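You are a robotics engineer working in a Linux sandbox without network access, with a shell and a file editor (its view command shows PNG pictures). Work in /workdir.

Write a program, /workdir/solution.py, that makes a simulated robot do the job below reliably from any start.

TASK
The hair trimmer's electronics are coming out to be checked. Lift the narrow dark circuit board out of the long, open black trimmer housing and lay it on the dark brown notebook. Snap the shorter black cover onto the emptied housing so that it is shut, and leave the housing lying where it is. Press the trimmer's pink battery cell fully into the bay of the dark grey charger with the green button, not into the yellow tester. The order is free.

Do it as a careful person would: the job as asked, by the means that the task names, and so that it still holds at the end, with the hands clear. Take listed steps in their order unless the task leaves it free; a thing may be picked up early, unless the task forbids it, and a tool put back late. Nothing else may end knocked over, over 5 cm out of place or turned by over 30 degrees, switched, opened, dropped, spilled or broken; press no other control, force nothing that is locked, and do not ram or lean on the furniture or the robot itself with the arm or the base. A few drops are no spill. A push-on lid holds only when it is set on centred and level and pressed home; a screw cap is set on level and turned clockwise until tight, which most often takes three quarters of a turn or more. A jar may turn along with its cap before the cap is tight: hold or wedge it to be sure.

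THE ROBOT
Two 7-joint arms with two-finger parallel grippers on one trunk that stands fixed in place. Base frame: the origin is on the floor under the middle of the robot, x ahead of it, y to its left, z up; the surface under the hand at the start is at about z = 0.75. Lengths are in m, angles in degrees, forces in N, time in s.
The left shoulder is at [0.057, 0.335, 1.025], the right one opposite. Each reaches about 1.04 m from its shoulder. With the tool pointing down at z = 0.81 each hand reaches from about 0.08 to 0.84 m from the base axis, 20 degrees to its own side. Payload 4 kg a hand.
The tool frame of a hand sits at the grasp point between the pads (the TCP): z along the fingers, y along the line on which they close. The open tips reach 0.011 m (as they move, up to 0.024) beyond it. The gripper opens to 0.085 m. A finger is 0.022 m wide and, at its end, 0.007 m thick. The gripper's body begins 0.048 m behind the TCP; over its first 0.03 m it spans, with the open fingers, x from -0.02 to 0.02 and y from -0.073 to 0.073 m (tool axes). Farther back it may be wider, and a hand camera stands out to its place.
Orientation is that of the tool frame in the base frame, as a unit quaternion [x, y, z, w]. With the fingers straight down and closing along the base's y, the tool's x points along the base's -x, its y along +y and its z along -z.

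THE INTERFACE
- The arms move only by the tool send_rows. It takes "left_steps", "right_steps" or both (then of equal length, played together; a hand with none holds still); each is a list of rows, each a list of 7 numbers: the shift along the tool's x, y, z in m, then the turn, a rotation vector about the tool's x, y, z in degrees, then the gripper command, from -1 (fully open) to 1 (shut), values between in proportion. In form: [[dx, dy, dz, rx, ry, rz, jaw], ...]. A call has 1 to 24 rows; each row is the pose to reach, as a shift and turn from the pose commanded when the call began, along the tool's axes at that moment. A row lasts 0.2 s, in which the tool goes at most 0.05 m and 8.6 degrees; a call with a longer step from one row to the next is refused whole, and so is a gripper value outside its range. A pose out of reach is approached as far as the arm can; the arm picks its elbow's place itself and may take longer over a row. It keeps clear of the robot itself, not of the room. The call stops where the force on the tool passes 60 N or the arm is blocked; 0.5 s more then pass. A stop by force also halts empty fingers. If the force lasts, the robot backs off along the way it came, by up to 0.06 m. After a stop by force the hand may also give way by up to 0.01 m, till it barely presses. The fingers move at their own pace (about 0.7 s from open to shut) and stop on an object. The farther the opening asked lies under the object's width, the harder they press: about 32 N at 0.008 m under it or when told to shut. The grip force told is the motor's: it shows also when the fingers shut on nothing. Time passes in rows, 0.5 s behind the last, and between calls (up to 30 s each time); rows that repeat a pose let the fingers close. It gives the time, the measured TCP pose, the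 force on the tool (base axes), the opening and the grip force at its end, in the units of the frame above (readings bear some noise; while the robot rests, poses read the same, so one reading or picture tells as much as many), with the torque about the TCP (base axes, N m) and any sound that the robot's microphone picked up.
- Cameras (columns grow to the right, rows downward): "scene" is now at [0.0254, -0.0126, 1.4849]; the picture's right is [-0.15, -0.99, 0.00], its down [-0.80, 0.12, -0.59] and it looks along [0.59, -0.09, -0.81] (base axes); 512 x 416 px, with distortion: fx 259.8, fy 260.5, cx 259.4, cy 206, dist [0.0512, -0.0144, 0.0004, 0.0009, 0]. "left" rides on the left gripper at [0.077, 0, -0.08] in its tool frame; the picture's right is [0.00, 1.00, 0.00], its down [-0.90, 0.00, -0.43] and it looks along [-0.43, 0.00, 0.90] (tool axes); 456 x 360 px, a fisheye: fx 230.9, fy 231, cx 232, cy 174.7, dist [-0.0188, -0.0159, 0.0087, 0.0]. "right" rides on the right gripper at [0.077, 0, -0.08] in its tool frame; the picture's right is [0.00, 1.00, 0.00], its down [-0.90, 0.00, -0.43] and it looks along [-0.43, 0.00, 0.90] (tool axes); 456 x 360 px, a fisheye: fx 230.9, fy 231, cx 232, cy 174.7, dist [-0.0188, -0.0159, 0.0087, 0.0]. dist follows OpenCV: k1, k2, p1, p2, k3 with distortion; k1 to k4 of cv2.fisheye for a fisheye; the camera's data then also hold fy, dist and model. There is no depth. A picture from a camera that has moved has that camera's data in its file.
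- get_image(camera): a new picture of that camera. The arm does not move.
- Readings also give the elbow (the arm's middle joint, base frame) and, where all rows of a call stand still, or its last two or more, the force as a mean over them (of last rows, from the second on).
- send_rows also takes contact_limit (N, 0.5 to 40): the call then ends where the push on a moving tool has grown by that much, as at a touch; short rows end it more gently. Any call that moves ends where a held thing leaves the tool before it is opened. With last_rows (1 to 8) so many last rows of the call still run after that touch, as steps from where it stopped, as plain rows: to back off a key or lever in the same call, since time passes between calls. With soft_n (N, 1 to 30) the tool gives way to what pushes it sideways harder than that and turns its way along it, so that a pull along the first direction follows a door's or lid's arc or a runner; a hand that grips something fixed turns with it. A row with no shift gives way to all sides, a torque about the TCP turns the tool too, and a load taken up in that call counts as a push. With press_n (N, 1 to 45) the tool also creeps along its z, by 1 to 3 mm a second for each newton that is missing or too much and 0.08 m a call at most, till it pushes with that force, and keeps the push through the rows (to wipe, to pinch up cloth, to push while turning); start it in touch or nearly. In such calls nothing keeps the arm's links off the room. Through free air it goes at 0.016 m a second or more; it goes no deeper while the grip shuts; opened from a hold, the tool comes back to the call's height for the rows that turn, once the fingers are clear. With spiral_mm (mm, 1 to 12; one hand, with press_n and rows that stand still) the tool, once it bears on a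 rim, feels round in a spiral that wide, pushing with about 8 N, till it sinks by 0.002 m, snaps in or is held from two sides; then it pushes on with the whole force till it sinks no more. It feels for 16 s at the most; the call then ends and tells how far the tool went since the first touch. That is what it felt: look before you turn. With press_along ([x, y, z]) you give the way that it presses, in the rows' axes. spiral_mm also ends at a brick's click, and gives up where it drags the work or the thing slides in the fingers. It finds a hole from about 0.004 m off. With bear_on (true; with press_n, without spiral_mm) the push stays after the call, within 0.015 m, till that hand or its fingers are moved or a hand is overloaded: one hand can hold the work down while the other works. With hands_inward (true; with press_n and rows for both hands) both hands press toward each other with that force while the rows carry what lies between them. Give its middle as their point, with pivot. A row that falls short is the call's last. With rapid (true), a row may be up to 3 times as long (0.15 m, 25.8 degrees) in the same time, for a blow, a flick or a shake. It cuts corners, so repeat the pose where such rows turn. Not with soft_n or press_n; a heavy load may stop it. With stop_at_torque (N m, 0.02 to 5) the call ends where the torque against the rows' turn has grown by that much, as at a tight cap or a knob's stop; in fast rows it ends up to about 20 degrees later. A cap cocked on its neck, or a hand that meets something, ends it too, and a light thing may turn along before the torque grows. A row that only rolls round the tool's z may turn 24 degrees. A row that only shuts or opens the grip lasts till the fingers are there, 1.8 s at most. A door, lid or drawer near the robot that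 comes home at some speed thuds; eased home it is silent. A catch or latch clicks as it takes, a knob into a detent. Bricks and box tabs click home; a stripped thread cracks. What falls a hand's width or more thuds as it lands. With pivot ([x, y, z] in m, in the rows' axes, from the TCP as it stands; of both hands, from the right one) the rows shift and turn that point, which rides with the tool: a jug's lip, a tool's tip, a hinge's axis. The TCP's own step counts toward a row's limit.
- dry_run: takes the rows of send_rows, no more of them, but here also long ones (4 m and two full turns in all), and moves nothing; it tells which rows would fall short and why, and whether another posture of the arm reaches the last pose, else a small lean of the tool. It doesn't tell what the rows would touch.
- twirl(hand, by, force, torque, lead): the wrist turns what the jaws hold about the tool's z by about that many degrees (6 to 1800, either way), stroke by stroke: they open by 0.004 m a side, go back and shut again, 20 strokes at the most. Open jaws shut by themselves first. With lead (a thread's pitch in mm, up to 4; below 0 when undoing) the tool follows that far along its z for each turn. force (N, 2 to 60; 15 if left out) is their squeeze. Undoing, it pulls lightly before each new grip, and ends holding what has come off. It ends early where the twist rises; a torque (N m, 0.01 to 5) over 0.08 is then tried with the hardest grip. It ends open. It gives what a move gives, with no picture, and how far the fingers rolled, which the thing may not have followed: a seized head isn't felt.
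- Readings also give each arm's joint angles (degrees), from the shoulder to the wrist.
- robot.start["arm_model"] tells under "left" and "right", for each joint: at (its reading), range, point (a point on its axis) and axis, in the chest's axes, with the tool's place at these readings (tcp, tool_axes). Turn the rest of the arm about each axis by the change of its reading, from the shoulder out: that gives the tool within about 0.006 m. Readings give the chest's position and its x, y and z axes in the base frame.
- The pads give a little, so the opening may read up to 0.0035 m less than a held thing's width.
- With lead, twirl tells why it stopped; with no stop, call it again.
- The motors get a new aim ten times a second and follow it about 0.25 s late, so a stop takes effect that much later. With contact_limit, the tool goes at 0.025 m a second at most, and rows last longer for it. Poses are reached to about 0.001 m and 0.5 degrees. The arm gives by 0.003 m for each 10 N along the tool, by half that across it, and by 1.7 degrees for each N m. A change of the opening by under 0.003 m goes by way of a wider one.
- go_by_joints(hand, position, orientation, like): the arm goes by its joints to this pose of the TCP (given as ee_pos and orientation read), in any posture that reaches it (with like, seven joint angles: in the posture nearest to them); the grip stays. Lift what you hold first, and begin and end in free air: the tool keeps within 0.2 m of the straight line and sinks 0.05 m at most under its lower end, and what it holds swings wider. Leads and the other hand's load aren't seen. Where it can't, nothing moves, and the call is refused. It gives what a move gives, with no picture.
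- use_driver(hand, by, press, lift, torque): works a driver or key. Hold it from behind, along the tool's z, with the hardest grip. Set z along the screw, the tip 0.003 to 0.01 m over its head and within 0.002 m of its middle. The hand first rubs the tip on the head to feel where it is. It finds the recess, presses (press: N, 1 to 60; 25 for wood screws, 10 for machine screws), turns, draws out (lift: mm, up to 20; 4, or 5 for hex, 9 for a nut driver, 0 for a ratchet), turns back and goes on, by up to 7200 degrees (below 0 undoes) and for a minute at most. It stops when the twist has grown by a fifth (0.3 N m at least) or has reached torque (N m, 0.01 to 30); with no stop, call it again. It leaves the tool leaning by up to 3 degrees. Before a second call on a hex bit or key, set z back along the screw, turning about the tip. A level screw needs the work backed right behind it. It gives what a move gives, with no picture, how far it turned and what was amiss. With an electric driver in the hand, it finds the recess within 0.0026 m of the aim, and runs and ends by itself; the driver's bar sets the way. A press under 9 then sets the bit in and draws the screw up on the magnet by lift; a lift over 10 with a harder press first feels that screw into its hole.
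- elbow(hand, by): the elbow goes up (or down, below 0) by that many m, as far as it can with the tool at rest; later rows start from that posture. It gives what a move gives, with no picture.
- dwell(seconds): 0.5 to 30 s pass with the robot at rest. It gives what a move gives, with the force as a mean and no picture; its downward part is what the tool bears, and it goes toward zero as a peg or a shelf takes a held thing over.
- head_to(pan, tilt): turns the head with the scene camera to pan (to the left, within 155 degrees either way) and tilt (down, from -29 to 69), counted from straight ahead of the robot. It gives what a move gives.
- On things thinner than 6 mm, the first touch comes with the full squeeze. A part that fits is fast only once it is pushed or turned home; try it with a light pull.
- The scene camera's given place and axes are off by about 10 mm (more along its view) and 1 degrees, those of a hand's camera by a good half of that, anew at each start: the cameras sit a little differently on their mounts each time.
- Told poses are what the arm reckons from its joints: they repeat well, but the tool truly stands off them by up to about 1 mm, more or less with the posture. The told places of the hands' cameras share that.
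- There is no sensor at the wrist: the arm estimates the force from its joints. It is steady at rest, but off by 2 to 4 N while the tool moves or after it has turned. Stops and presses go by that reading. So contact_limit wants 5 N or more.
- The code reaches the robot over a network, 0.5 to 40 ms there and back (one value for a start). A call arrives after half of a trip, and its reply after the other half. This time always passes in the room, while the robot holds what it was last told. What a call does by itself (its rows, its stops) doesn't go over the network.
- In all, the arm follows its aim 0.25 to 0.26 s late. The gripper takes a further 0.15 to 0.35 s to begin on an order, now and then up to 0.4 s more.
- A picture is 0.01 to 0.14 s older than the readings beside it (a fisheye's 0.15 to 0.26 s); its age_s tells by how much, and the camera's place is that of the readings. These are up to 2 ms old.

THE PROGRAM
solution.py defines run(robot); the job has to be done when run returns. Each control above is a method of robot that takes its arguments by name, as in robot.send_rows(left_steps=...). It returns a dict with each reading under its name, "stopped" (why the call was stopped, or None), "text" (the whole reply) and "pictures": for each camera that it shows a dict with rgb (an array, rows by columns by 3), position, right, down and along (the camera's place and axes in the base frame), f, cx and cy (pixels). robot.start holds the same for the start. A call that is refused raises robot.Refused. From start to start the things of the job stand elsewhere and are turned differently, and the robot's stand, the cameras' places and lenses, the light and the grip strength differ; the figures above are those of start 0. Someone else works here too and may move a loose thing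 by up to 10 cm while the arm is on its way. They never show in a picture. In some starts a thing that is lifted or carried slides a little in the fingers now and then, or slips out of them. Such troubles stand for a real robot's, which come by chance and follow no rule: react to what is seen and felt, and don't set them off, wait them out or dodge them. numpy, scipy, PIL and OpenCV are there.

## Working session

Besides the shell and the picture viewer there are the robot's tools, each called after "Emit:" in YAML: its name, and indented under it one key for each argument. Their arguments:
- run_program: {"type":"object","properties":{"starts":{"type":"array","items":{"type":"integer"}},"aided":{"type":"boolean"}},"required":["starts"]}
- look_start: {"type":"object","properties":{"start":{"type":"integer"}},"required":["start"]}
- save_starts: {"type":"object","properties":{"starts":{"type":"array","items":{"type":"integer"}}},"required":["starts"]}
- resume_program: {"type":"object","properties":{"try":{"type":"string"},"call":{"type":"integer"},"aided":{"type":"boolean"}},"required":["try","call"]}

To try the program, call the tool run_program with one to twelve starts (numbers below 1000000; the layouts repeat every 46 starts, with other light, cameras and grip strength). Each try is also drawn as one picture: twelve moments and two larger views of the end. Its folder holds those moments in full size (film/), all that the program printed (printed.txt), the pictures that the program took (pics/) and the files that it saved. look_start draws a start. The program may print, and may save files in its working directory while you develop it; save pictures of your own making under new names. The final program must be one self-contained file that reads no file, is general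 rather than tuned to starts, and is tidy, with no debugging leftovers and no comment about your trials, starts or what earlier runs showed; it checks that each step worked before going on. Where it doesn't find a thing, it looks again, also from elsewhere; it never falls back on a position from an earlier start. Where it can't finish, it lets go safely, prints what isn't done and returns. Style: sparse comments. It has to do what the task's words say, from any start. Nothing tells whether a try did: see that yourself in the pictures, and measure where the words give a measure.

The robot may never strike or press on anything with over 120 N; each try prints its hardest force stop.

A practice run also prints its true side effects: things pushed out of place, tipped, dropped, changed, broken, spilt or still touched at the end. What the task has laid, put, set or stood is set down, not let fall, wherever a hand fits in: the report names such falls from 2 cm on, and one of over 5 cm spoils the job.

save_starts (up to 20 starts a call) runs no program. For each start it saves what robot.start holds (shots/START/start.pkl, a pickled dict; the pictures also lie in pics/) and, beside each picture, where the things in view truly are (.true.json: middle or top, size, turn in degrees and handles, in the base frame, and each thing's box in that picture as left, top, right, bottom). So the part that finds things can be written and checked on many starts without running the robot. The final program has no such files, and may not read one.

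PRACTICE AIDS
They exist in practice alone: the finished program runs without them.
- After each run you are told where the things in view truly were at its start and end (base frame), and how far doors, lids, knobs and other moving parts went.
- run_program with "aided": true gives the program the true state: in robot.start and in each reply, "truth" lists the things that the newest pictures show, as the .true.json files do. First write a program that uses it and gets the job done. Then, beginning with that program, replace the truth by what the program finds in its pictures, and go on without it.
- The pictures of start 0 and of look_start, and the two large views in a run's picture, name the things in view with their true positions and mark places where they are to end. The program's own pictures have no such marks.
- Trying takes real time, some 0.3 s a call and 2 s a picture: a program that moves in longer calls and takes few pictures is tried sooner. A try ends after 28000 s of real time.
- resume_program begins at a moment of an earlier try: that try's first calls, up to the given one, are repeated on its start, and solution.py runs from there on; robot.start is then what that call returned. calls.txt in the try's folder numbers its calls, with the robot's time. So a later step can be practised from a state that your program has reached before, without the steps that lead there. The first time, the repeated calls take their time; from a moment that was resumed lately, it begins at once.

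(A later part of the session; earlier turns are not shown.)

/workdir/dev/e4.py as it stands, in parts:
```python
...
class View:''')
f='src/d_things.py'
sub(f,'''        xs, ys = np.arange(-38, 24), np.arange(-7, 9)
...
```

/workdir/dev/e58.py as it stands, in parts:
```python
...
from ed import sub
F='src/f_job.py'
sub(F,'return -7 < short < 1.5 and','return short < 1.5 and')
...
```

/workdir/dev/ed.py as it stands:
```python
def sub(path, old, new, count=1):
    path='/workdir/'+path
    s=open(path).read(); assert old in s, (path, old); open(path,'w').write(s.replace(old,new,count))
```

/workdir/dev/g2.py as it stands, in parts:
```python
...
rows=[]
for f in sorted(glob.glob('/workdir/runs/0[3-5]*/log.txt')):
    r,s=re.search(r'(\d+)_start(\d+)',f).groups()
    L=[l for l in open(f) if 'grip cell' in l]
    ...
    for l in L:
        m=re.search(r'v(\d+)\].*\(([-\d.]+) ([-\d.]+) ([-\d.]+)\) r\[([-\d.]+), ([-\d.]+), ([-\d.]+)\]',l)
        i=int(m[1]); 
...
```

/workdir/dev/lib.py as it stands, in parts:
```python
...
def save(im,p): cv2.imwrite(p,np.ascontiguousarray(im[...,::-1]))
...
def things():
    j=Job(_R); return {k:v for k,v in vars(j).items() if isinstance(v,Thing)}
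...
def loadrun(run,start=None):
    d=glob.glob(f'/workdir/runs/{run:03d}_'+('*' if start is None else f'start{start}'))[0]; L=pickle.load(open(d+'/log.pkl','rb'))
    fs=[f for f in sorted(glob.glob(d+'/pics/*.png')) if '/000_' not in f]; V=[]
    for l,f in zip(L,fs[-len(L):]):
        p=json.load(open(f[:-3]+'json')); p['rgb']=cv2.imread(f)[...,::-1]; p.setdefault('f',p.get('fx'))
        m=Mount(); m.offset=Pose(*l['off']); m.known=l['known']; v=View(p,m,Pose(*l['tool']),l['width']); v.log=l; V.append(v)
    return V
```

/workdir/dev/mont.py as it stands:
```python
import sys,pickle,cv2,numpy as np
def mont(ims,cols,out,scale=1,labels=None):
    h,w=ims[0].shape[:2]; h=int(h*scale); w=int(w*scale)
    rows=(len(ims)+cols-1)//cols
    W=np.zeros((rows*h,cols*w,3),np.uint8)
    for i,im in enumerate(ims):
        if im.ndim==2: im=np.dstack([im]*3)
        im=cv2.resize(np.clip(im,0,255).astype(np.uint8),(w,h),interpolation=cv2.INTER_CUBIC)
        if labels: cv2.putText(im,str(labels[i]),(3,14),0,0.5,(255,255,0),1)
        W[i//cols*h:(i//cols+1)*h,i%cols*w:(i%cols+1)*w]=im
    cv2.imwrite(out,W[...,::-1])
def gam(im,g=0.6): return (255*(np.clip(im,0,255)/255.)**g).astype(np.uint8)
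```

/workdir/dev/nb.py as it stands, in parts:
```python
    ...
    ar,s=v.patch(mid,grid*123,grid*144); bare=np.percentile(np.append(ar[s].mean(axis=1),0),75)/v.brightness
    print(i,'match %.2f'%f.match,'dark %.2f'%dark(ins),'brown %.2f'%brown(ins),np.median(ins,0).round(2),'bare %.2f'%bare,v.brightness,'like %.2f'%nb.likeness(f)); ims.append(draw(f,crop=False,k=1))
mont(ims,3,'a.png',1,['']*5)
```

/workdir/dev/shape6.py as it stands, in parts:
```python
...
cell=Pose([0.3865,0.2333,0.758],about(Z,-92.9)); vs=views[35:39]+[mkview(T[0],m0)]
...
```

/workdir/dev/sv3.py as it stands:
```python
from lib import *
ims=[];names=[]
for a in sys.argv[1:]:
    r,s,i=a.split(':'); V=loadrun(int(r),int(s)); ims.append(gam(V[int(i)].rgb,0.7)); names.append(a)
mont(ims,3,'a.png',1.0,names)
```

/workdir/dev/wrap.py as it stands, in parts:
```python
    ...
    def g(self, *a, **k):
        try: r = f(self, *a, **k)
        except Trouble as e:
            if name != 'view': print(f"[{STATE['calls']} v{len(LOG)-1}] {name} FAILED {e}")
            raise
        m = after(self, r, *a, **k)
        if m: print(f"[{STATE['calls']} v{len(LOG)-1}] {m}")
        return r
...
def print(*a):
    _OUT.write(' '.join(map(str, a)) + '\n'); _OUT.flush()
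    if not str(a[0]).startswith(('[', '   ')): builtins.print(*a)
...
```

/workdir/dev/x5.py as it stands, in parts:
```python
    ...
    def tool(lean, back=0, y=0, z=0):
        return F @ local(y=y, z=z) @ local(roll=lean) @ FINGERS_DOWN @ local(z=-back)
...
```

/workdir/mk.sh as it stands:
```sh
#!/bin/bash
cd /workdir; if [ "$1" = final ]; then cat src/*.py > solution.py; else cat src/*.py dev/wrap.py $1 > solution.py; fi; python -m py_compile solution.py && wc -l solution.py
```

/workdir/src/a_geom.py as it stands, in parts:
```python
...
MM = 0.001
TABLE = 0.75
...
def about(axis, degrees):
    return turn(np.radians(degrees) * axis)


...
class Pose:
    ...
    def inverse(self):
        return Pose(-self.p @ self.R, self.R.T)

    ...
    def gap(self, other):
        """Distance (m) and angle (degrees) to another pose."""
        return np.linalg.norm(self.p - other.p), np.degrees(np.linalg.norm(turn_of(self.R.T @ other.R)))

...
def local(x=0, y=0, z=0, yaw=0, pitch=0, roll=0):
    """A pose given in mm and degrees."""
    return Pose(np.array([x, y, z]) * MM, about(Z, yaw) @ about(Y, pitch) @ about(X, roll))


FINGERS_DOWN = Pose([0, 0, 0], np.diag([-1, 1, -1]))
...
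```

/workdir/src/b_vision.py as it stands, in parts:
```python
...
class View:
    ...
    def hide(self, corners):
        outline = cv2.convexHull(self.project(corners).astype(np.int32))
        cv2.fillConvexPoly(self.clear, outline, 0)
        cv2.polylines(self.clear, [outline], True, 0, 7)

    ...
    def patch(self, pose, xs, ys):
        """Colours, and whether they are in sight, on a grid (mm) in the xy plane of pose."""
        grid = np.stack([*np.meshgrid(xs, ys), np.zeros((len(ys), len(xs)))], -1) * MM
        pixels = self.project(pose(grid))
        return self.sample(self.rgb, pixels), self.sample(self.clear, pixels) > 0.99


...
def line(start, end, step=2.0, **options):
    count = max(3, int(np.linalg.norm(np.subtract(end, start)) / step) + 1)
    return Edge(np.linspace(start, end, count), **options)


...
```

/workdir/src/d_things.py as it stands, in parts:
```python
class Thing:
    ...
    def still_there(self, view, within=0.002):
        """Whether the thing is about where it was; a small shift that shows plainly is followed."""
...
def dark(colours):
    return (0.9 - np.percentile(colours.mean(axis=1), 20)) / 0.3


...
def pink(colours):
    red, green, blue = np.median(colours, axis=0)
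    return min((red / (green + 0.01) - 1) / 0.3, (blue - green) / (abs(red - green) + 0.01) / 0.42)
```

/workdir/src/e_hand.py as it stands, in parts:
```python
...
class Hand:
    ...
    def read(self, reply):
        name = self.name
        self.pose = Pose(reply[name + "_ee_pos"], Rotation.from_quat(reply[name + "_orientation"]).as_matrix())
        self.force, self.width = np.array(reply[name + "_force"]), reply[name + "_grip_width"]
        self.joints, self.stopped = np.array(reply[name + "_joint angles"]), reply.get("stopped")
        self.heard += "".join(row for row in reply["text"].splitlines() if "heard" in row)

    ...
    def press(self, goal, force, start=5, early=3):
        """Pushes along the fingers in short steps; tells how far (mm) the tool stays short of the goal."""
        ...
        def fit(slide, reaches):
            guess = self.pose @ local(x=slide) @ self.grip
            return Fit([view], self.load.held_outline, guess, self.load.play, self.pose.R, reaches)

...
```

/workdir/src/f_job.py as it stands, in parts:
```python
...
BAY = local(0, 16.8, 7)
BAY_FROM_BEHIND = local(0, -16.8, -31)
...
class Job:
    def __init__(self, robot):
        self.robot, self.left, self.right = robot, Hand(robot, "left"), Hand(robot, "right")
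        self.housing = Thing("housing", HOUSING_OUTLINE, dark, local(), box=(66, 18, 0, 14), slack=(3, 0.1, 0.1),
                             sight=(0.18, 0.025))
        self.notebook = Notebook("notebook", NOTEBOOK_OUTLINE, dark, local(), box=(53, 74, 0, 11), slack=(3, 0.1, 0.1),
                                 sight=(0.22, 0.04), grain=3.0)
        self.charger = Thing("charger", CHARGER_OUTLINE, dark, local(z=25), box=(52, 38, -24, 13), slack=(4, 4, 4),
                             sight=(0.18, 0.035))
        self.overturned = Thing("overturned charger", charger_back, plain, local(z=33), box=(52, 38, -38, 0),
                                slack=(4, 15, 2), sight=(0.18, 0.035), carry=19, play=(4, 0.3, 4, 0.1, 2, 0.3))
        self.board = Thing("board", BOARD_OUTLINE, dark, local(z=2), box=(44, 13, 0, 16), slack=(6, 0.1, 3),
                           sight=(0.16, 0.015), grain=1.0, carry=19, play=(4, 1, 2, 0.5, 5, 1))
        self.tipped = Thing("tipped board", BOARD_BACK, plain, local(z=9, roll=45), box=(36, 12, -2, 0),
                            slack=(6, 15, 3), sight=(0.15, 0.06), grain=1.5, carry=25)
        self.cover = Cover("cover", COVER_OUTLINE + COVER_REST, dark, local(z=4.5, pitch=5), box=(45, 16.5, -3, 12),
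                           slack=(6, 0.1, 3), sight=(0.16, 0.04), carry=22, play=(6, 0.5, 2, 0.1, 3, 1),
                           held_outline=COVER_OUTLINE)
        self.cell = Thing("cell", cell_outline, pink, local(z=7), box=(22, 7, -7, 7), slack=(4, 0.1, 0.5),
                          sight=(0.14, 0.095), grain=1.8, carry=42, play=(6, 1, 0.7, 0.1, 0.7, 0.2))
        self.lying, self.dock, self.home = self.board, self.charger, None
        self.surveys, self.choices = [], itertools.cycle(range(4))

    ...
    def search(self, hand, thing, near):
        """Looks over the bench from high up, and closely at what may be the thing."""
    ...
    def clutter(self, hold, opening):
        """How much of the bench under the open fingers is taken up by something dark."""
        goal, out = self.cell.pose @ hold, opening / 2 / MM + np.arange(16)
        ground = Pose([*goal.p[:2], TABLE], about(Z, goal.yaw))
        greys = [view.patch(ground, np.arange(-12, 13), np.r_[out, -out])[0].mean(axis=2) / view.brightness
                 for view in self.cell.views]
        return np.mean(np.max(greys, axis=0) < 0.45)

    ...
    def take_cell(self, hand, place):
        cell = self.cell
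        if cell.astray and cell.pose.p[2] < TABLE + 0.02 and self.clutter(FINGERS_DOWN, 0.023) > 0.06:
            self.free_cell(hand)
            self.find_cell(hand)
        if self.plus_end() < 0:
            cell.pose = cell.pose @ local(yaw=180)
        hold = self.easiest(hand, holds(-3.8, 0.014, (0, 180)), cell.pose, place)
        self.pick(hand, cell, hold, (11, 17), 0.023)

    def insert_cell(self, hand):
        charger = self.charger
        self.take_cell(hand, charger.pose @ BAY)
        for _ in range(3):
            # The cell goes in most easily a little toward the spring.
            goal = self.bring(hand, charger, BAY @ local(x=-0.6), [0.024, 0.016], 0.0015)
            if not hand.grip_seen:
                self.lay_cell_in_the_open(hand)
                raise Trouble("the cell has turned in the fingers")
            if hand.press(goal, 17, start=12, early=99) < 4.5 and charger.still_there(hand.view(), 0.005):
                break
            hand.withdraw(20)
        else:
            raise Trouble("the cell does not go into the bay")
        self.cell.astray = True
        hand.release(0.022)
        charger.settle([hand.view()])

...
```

```bash
cd /workdir; awk '/DROP cover/{f=1} f' runs/058_start1020/log.txt | grep -v "park\|unwind" | cut -c1-220 | head -30; echo ======; awk '/DROP cell/{f=1} f' runs/058_start1019/log.txt | grep -v "park\|unwind" | cut -c1-250 | head -40
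```

```text
[354] DROP cover 10 mm before the goal
[356 v61]    left stopped=the held thing left the tool ['heard: click, click, click, click'] at (371.3 74.1 800.3) y91.5 t0.5 j [56.0, 35.0, 23.0, 115.0, -23.0, 34.0, 72.0]
[356 v61] send FAILED the cover slipped out of the fingers
Setback: the cover slipped out of the fingers.
[368 v63] confirm cover True from (371.5 74.3 754.5) y91.5 t5.0 -> (364.1 110.4 766.2) y88.8 t5.0 [1.0, 0.98, 0.98]
[380 v65]    settle cover (365.0 110.9 761.6) y88.4 t19.2 m[0.85, 0.97] sh0.30
[385 v66]    settle cover (365.1 110.9 761.8) y88.5 t19.2 m[0.85, 0.97, 0.9] sh0.33
[389 v66] pick cover w0.0326 j [39.0, 26.0, 1.0, 139.0, -28.0, -5.0, 82.0]
[392 v67]    grip cover (0.5 -0.3 26.6) r[0.1, -0.3, 0.1] m1.00 w0.0326
[395 v68]    grip cover (0.5 -0.3 26.9) r[0.1, -0.4, 0.2] m1.00 w0.0326
[395 v68]    settle housing (373.2 54.2 750.5) y91.2 t0.0 m[1.0, 1.0] sh0.09
[403 v68]    left stopped=None ['heard: snap'] at (372.9 76.4 791.0) y91.1 t0.8 j [52.0, 36.0, 20.0, 115.0, -23.0, 32.0, 72.0]
[407 v68] press short -2.5 heard 'heard: snap'  794.5:1 793.0:4 792.6:5 792.5:8 792.4:10 792.2:12 791.0:15 791.0:17 788.2:17 788.2:18
[421 v70]    settle cover (373.0 76.8 764.2) y91.2 t0.1 m[0.76, 0.85] sh0.24
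   misfit cover 0.6 0.5 (0.6 -0.2 0.4) r[-0.0, 0.2, 0.1]
All three steps are done.
======
[80] DROP cell 13 mm before the goal
[82 v15]    left stopped=the held thing left the tool [] at (512.4 182.1 830.4) y-176.3 t2.0 j [43.0, 40.0, 38.0, 100.0, -29.0, 49.0, 4.0]
[82 v15] send FAILED the cell slipped out of the fingers
Setback: the cell slipped out of the fingers.
[88 v16] confirm charger True from (600.0 308.7 778.6) y172.0 t2.9 -> (600.4 309.0 778.7) y172.0 t2.5 [0.86, 0.86, 0.48]
[96 v18]    settle charger (600.3 308.7 778.5) y172.0 t2.9 m[0.9, 0.88] sh0.23
[100 v19] confirm cell True from (512.7 182.6 757.0) y-176.2 t0.0 -> (506.8 180.7 759.6) y36.0 t0.1 [1.0, 1.0, 0.95]
[112 v21]    settle cell (506.6 180.4 759.0) y36.1 t0.5 m[1.0, 1.0] sh0.52
[118 v22]    settle cell (506.6 180.6 759.0) y-144.0 t0.6 m[1.0, 1.0, 1.0] sh0.72
[122 v22] pick cell w0.0135 j [46.0, 46.0, 44.0, 102.0, -40.0, 49.0, -20.0]
[126 v23]    grip cell (0.4 -0.2 20.4) r[0.2, -0.6, -0.1] m1.00 w0.0135
[126 v23]    settle charger (600.4 308.7 778.4) y172.0 t2.9 m[0.9, 0.88, 0.95] sh0.35
[129 v24]    grip cell (0.1 -0.3 20.1) r[0.2, -0.9, -0.1] m1.00 w0.0135
[129 v24]    settle charger (600.4 308.6 778.4) y172.0 t2.8 m[0.9, 0.88, 0.94, 0.8] sh0.34
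[145 v24] press short -0.1 heard ''  815.8:1 815.5:3 812.7:2 812.2:3 810.5:3 808.8:2 807.4:2 806.4:4 806.1:5 806.2:9 806.1:11 805.7:14 805.1:17 805.0:18
[147 v25]    grip cell (0.2 -0.3 20.0) r[0.2, -0.9, -0.1] m1.00 w0.0135
[147 v25] settle FAILED the charger does not look the same from all sides
[147 v25] still_there FAILED the charger does not look the same from all sides
Setback: the charger does not look the same from all sides.
[151 v25]    left stopped=stopped in row 7 (left hand): the force on the tool changed by as much as was asked; the commanded pose now lies on the row's line, as far along as the tool got [] at (506.9 180.8 782.7) y-144.3 t0.5 j [45.0, 47.0, 42.0, 102
[153 v25] lay_down goal (506.5 180.5 779.5) y-144.0 t0.6
[162 v27] confirm charger True from (600.4 308.6 778.4) y172.0 t2.8 -> (566.2 279.1 781.7) y-179.3 t11.1 [0.9, 0.62, 0.53]
[170 v29]    settle charger (566.0 278.8 781.7) y-179.4 t10.8 m[0.95, 0.93] sh0.14
[174 v30] confirm cell True from (507.0 181.3 762.7) y-144.4 t0.5 -> (505.8 182.3 759.7) y35.9 t0.1 [1.0, 1.0, 1.0]
[186 v32]    settle cell (505.5 182.4 758.9) y36.0 t0.4 m[1.0, 1.0] sh0.56
[192 v33]    settle cell (505.5 182.5 758.9) y-144.0 t0.4 m[1.0, 1.0, 1.0] sh0.69
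[196 v33] pick cell w0.0135 j [46.0, 46.0, 44.0, 102.0, -41.0, 49.0, -19.0]
[200 v34]    grip cell (0.4 -0.2 20.5) r[-0.1, -0.4, -0.0] m1.00 w0.0135
[200 v34]    settle charger (566.2 278.6 781.6) y-179.4 t10.8 m[0.95, 0.93, 0.99] sh0.37
[203 v35]    grip cell (0.2 -0.7 20.5) r[-0.1, -0.5, -0.0] m1.00 w0.0135
[203 v35]    settle charger (566.2 278.6 781.6) y-179.4 t10.8 m[0.95, 0.93, 0.99, 0.99] sh0.32
[219 v35] press short 0.7 heard ''  815.8:1 815.3:4 813.0:3 812.5:3 810.6:3 809.0:2 808.2:2 807.0:5 806.2:6 806.1:8 806.0:10 806.0:14 805.9:16 806.1:20
[221 v36]    grip cell (0.1 -0.2 20.7) r[-0.1, -0.1, 0.0] m1.00 w0.0135
[221 v36]    settle charger (566.5 278.5 781.6) y-179.5 t10.7 m[0.95, 0.93, 0.99, 0.99, 0.93] sh1.06
[225 v37]    settle charger (567.4 279.4 781.5) y179.3 t10.0 m[0.99] sh0.00
[245 v37] press short -4.3 heard ''  822.8:1 820.4:2 819.4:3 818.2:2 816.1:2 814.9:3 813.9:2 812.9:4 812.8:6 812.8:9 812.6:11 812.6:13 812.4:17 812.3:19 812.3:20 812.0:23
[255 v39]    settle charger (566.8 280.5 781.0) y179.5 t9.3 m[0.89, 0.97] sh0.11
[255 v39]    settle cell (566.7 261.7 786.6) y179.7 t9.3 m[1.0, 0.99] sh0.36
   misfit cell 0.9 1.6 (-0.1 0.9 1.6) r[-0.0, 0.0, 0.2]
[261 v40] confirm housing True from (368.9 -48.6 751.3) y90.0 t0.0 -> (367.0 -55.5 745.8) y89.4 t0.0 [0.98, 0.98, 0.85]
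```

```bash
cd /workdir/dev; python sv3.py 58:1024:21 58:1024:22 58:1024:23 58:1024:24 58:1021:19 58:1021:20
```

```text
(no output)
```

View /workdir/dev/a.png

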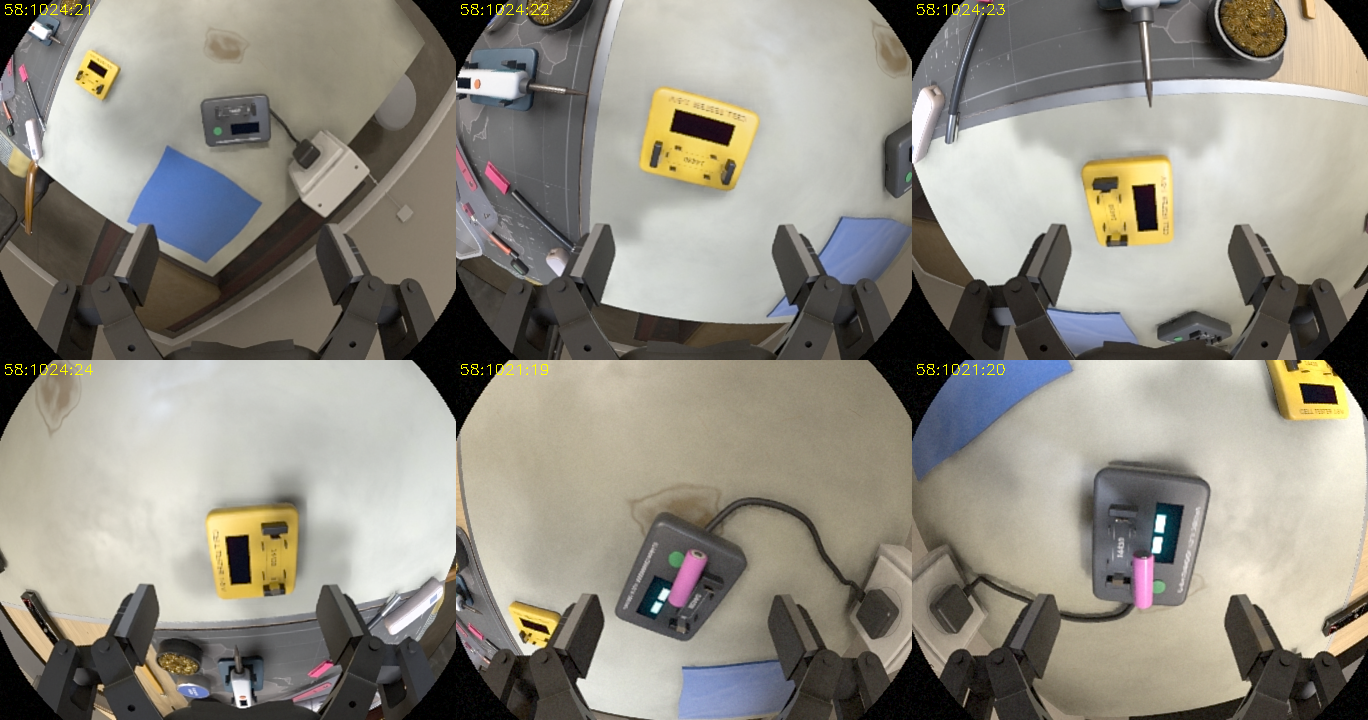

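```bash
cd /workdir/dev; cat > g3.py <<'E'
from lib import *
import re
T=things(); cell=T['cell']; ch=T['charger']
def P(m,k): return Pose(np.array([float(m[k]),float(m[k+1]),float(m[k+2])])*MM,about(Z,float(m[k+3])))
rows=[]
for f in sorted(glob.glob('/workdir/runs/0[3-5]*/log.txt')):
    r,s=re.search(r'(\d+)_start(\d+)',f).groups()
    if int(r)<37 or int(r) in (52,53,54,55,56): continue
    L=[l for l in open(f) if 'confirm cell True' in l]
    if not L: continue
    try: V=loadrun(int(r),int(s))
    except Exception as e: continue
    for l in L:
        m=re.search(r'v(\d+)\].*-> \(([-\d.]+) ([-\d.]+) ([-\d.]+)\) y([-\d.]+)',l)
        if int(m[1])>=len(V): continue
        v=V[int(m[1])]; g=np.linspace(-1,1,11)
        c=np.median(v.patch(P(m,2),0.7*g*22,0.6*g*7)[0].reshape(-1,3)/v.brightness,axis=0)
        rows.append((c[0],int(r),int(s),int(m[1]),*c[1:],pink(c[None])))
rows.sort(); np.set_printoptions(precision=2,suppress=True,linewidth=160); print(len(rows)); print(np.array(rows)[:16])
print('post-press single view')
for f in sorted(glob.glob('/workdir/runs/05[78]*/log.txt')):
    r,s=re.search(r'(\d+)_start(\d+)',f).groups(); V=loadrun(int(r),int(s)); L=open(f).read().splitlines(); last=None
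    for i,l in enumerate(L):
        m=re.search(r'settle charger \(([-\d.]+) ([-\d.]+) ([-\d.]+)\) y([-\d.]+) t([\d.]+)',l)
        if m: last=P(m,1); tilt=float(m[5])
        if 'press short' in l and 'grip cell' in L[i+1]:
            k=int(re.search(r'v(\d+)\]',L[i+1])[1]); v=V[k]
            pre=ch.fit([V[k-1],V[k-2]],last,(12,8,5,3,2),(0.5,8,8)).pose
            v.hide((v.tool@Pose([0,0,0.0205],FINGERS_DOWN.R))(cell.corners))
            a=ch.fit([v],pre); print(r,s,k,'tilt',tilt,'match %.2f'%a.match,np.round(a.pose.gap(pre),4))
E
python g3.py
```

```text
115
[[   0.04   58.   1024.     47.      0.02    0.05    1.39]
 [   0.06   58.   1024.     41.      0.02    0.06    1.82]
 [   0.06   58.   1024.     28.      0.02    0.06    1.63]
 [   0.06   58.   1024.     22.      0.02    0.05    1.26]
 [   0.06   58.   1024.     35.      0.02    0.06    1.78]
 [   1.07   46.    143.     30.      0.5     0.95    1.85]
 [   1.12   37.    266.     20.      0.49    0.87    1.41]
 [   1.13   37.    266.     27.      0.5     0.88    1.41]
 [   1.14   37.    266.     34.      0.5     0.88    1.41]
 [   1.14   37.    266.     48.      0.5     0.89    1.41]
 [   1.15   37.    266.     41.      0.51    0.9     1.42]
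 [   1.18   39.   1001.     11.      0.57    0.98    1.56]
 [   1.19   39.   1006.     13.      0.59    1.04    1.78]
 [   1.22   57.   1032.     13.      0.59    1.      1.55]
 [   1.22   47.   1013.     12.      0.58    0.98    1.47]
 [   1.23   38.    276.     21.      0.6     1.02    1.55]]
post-press single view
057 1018 18 tilt 0.5 match 1.00 [0.   0.72]
057 1025 19 tilt 0.6 match 0.89 [0.   0.24]
057 1029 19 tilt 1.2 match 0.86 [0.   1.05]
057 1030 19 tilt 0.4 match 0.92 [0.   0.53]
057 1031 19 tilt 3.2 match 0.89 [0.  5.6]
057 1032 19 tilt 5.5 match 1.00 [0.   3.11]
058 1018 26 tilt 0.4 match 0.96 [0.   0.94]
058 1019 25 tilt 2.8 match 0.90 [0.   6.56]
058 1019 36 tilt 10.8 match 0.93 [0.   1.25]
058 1020 35 tilt 0.4 match 0.90 [0.  0.6]
058 1022 27 tilt 2.8 match 0.89 [0.   3.08]
```

```bash
cd /workdir/dev; grep -n "cell\|charger" ../runs/051_start1029/log.txt | cut -c1-200 | sed -n 6,22p; python sv3.py 58:1021:9 58:1021:15 57:1029:22 58:1019:25 51:1029:19 57:1030:22
```

```text
10:[82 v16] pick cell w0.0137 j [-11.0, 32.0, -16.0, 123.0, 18.0, 28.0, 61.0]
11:[86 v17]    grip cell (0.5 -0.4 21.0) r[-0.0, 0.3, -179.9] m0.70 w0.0137
12:[86 v17]    settle charger (607.6 361.8 776.5) y-72.0 t1.2 m[0.93, 0.97, 0.89] sh0.14
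13:[89 v18]    grip cell (0.2 -0.8 21.0) r[0.0, 0.3, -179.9] m0.92 w0.0137
14:[89 v18]    settle charger (607.6 361.9 776.4) y-71.9 t1.2 m[0.93, 0.97, 0.89, 0.86] sh0.19
16:[109 v19] settle FAILED the charger does not look the same from all sides
17:Setback: the charger does not look the same from all sides.
20:[114 v20] confirm charger True from (607.6 361.9 776.4) y-71.9 t1.2 -> (606.2 348.1 776.6) y-48.5 t1.2 [0.9, 0.52, 0.41]
21:[122 v22]    settle charger (606.6 348.2 776.5) y-48.6 t0.8 m[0.94, 0.93] sh0.19
22:[126 v23] confirm cell True from (625.2 366.8 787.5) y-71.9 t0.9 -> (627.0 368.9 782.4) y-76.1 t0.8 [0.9, 0.61, 0.61]
23:[137 v25]    settle cell (626.3 368.9 781.6) y-79.3 t0.8 m[0.78, 0.82] sh0.17
24:[143 v26]    settle cell (626.3 368.8 781.8) y-79.3 t0.8 m[0.78, 0.83, 0.8] sh0.23
25:[147 v26] pick cell w0.014 j [-14.0, 50.0, -18.0, 76.0, 16.0, 58.0, 72.0]
26:[150 v27]    grip cell (-0.3 0.0 20.6) r[-0.4, 0.0, 179.7] m0.07 w0.014
27:[153 v28]    grip cell (-0.3 0.0 20.6) r[-0.4, 0.0, 179.7] m0.11 w0.014
28:[153 v28]    settle charger (611.5 350.2 776.4) y-44.6 t1.0 m[0.93, 0.94] sh0.08
30:[174 v29]    settle charger (612.1 350.1 776.3) y-44.5 t0.8 m[0.95] sh0.00
```

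View /workdir/dev/a.png

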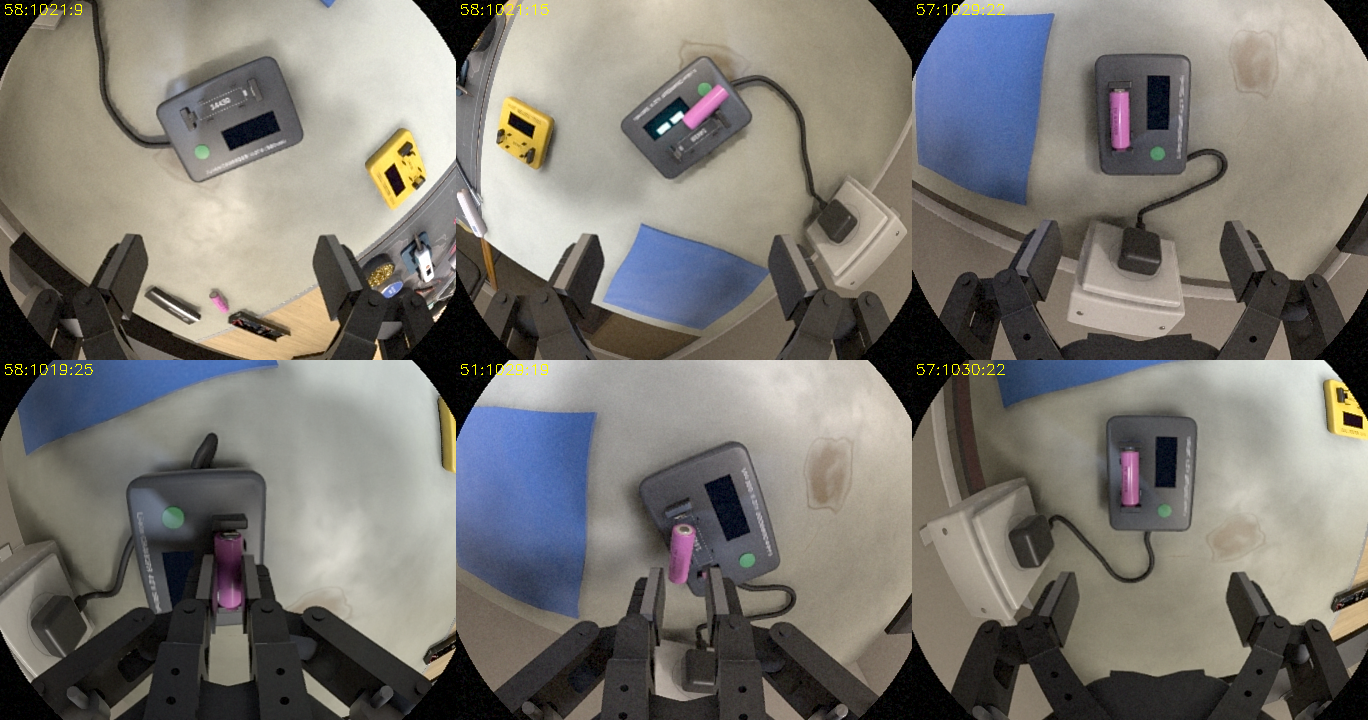

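```bash
cd /workdir/dev; cat sidelook.py | head -30; ls -d ../runs/04[5-9]* ../runs/05[0-4]* | tr '\n' ' '; cat > g4.py <<'E'
from lib import *
T=things(); ch=T['charger']
v=loadrun(51,1029)[19]; print('ejected match',ch.fit([v],Pose([.6076,.3619,.7764],about(Z,-71.9))).match)
E
python g4.py; grep -h "sleeve\|side" ../runs/04[89]*/printed.txt | head -20
```

```text
_r0 = _run
def _run(robot):
    g = robot.get_image
    def gi(**k):
        r = g(**k); STATE['truth'] = r.get('truth'); return r
    robot.get_image = gi
    _r0(robot)
_cu = Job.cell_is_underneath
def _cu2(self, hand):
    r = _cu(self, hand)
    print(f"   underneath {r} v{len(LOG)-1}", [(x['name'], x.get('centre', x.get('top')), x.get('yaw')) for x in STATE['truth'] or [] if x['name'] in ('battery cell', 'cell charger bay')])
    return r
Job.cell_is_underneath = _cu2
_att = Job.attempt
Job.attempt = lambda self, step, tries=3: _att(self, step, tries)
../runs/045_start5 ../runs/045_start51 ../runs/045_start97 ../runs/046_start103 ../runs/046_start143 ../runs/046_start5 ../runs/046_start51 ../runs/047_start1008 ../runs/047_start1009 ../runs/047_start1010 ../runs/047_start1011 ../runs/047_start1012 ../runs/047_start1013 ../runs/047_start1014 ../runs/047_start1015 ../runs/047_start1016 ../runs/047_start1017 ../runs/048_start1017 ../runs/048_start11 ../runs/048_start5 ../runs/048_start57 ../runs/049_start39 ../runs/050_start1018 ../runs/050_start1019 ../runs/050_start1020 ../runs/050_start1021 ../runs/050_start1022 ../runs/050_start1023 ../runs/050_start1024 ../runs/050_start1025 ../runs/050_start1026 ../runs/050_start1027 ../runs/050_start1028 ../runs/050_start1029 ../runs/051_start1018 ../runs/051_start1025 ../runs/051_start1029 ../runs/052_start1029 ../runs/053_start1029 ../runs/054_start1025 ejected match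 0.1476666332405588
```

```bash
cd /workdir/dev; cat > g5.py <<'E'
from lib import *
import re
for f in sorted(glob.glob('/workdir/runs/048*/log.txt')):
    r,s=re.search(r'(\d+)_start(\d+)',f).groups(); V=loadrun(int(r),int(s)); L=open(f).read().splitlines()
    T=things(); ov=T['overturned']
    for i,l in enumerate(L):
        m=re.search(r'v(\d+)\].*settle overturned charger \(([-\d.]+) ([-\d.]+) ([-\d.]+)\) y([-\d.]+) t([\d.]+)',l)
        if m: last=m
        m=re.search(r'underneath (\w+) v(\d+)',l)
        if m:
            k=int(last[1]); g=Pose(np.array([float(last[j]) for j in (2,3,4)])*MM,about(Z,float(last[5])))
            p=max((ov.fit([V[k-1],V[k]],g@local(roll=a),(12,8,5,3,2)) for a in (-float(last[6]),float(last[6]))),key=lambda f:f.match).pose
            p=p@local(yaw=180*(p.R[2,1]>0)); bay=p@BAY_FROM_BEHIND; v=V[int(m[2])]
            sl=v.patch(bay@local(y=-5,z=-2,roll=90),np.arange(-18,19),np.arange(-2,3))[0].reshape(-1,3)/v.brightness
            print(s,m[1],np.median(sl,axis=0).round(2),round(pink(sl),2))
E
python g5.py
```

```text
1017 True [0.39 0.23 0.39] 2.06
11 True [0.38 0.26 0.31] 0.98
5 True [0.41 0.2  0.37] 1.86
57 True [0.4  0.27 0.33] 1.02
```

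```bash
cd /workdir/dev; cat > g6.py <<'E'
from lib import *
T=things(); ch=T['charger']; V=loadrun(58,1021)
f=ch.fit([V[9],V[10]],Pose([.6763,.2784,.7768],about(Z,-21.2))); print(f.matches)
ims=[]
for v in (V[9],V[10]):
  for z in (-7,6):
    s=np.arange(-40,40.01,0.125); t=np.arange(20,-20.01,-0.125)
    im=gam(v.patch(f.pose@BAY@local(z=z),s,t)[0],0.6).copy()
    for x in range(-40,41,10): cv2.line(im,((x+40)*8,0),((x+40)*8,12),(255,255,0),1)
    for y in range(-20,21,10): cv2.line(im,(0,(y+20)*8),(12,(y+20)*8),(255,255,0),1)
    ims.append(im)
save(np.vstack([np.hstack(ims[:2]),np.hstack(ims[2:])]),'a.png')
E
python g6.py
```

```text
[0.9784972  0.95454378]
```

View /workdir/dev/a.png

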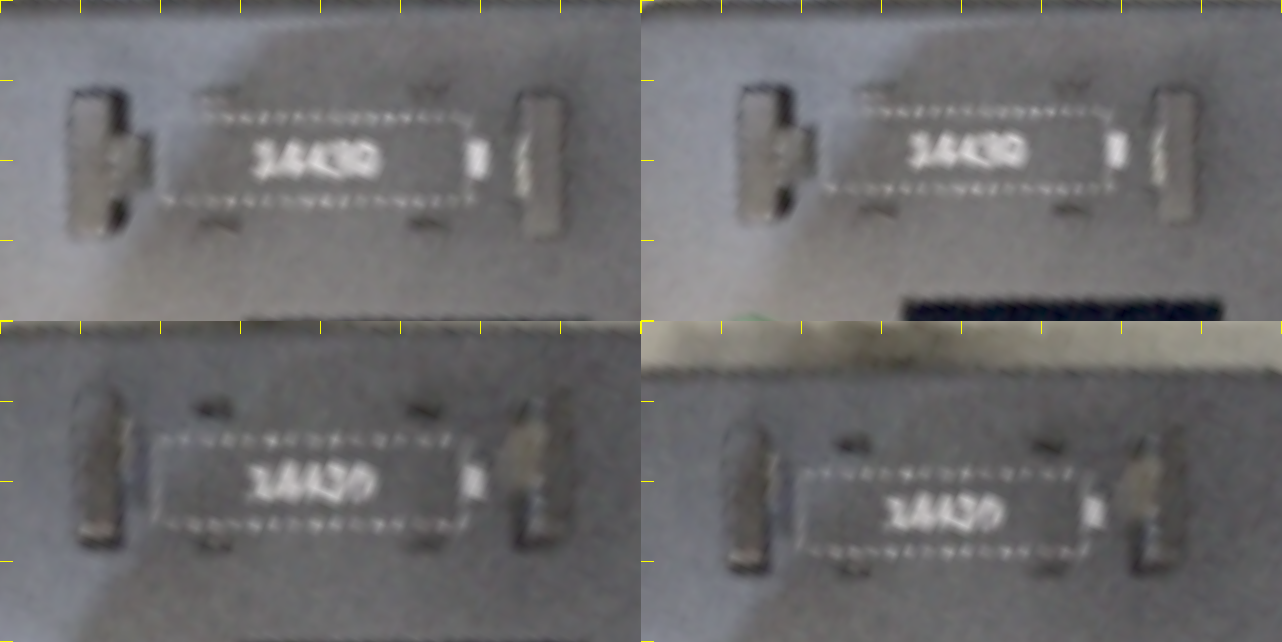

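```bash
cd /workdir; cat > dev/e59.py <<'E'
import sys; sys.path.insert(0,'dev')
from ed import sub
F='src/f_job.py'
sub('src/d_things.py','''    return min((red / (green + 0.01) - 1) / 0.3, (blue - green) / (abs(red - green) + 0.01) / 0.42)''',
'''    return min(red / 0.25, (red / (green + 0.01) - 1) / 0.3, (blue - green) / (abs(red - green) + 0.01) / 0.42)''')
sub(F,'''        """How much of the bench under the open fingers is taken up by something dark."""
        goal, out = self.cell.pose @ hold, opening / 2 / MM + np.arange(16)
        ground = Pose([*goal.p[:2], TABLE], about(Z, goal.yaw))
        greys = [view.patch(ground, np.arange(-12, 13), np.r_[out, -out])[0].mean(axis=2) / view.brightness
                 for view in self.cell.views]
''','''        """How much of the room under the open fingers is taken up: by the bay's ends, or by something dark."""
        goal, out = self.cell.pose @ hold, opening / 2 / MM + np.arange(16)
        ground, xs, ys = Pose([*goal.p[:2], TABLE], about(Z, goal.yaw)), np.arange(-12, 13), np.r_[out, -out]
        if self.cell.pose.p[2] > TABLE + 0.02:
            points = ground(np.array(list(itertools.product(xs, ys, [0]))) * MM)
            x, y, _ = np.abs((self.dock.pose @ BAY).inverse()(points)).T / MM
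            return np.mean((abs(x - 21) < 10) & (y < 10))
        greys = [view.patch(ground, xs, ys)[0].mean(axis=2) / view.brightness for view in self.cell.views]
''')
sub(F,'if cell.astray and cell.pose.p[2] < TABLE + 0.02 and self.clutter','if cell.astray and self.clutter')
sub(F,'''            if hand.press(goal, 17, start=12, early=99) < 4.5 and charger.still_there(hand.view(), 0.005):
                break
''','''            short = hand.press(goal, 17, start=12, early=99)
            if short < 4.5 and charger.fit([hand.view()], charger.pose).match > 0.4:
                break
''')
E
python dev/e59.py; ./mk.sh dev/drop2.py; awk 'length>120' src/*.py
```

```text
1306 solution.py
```

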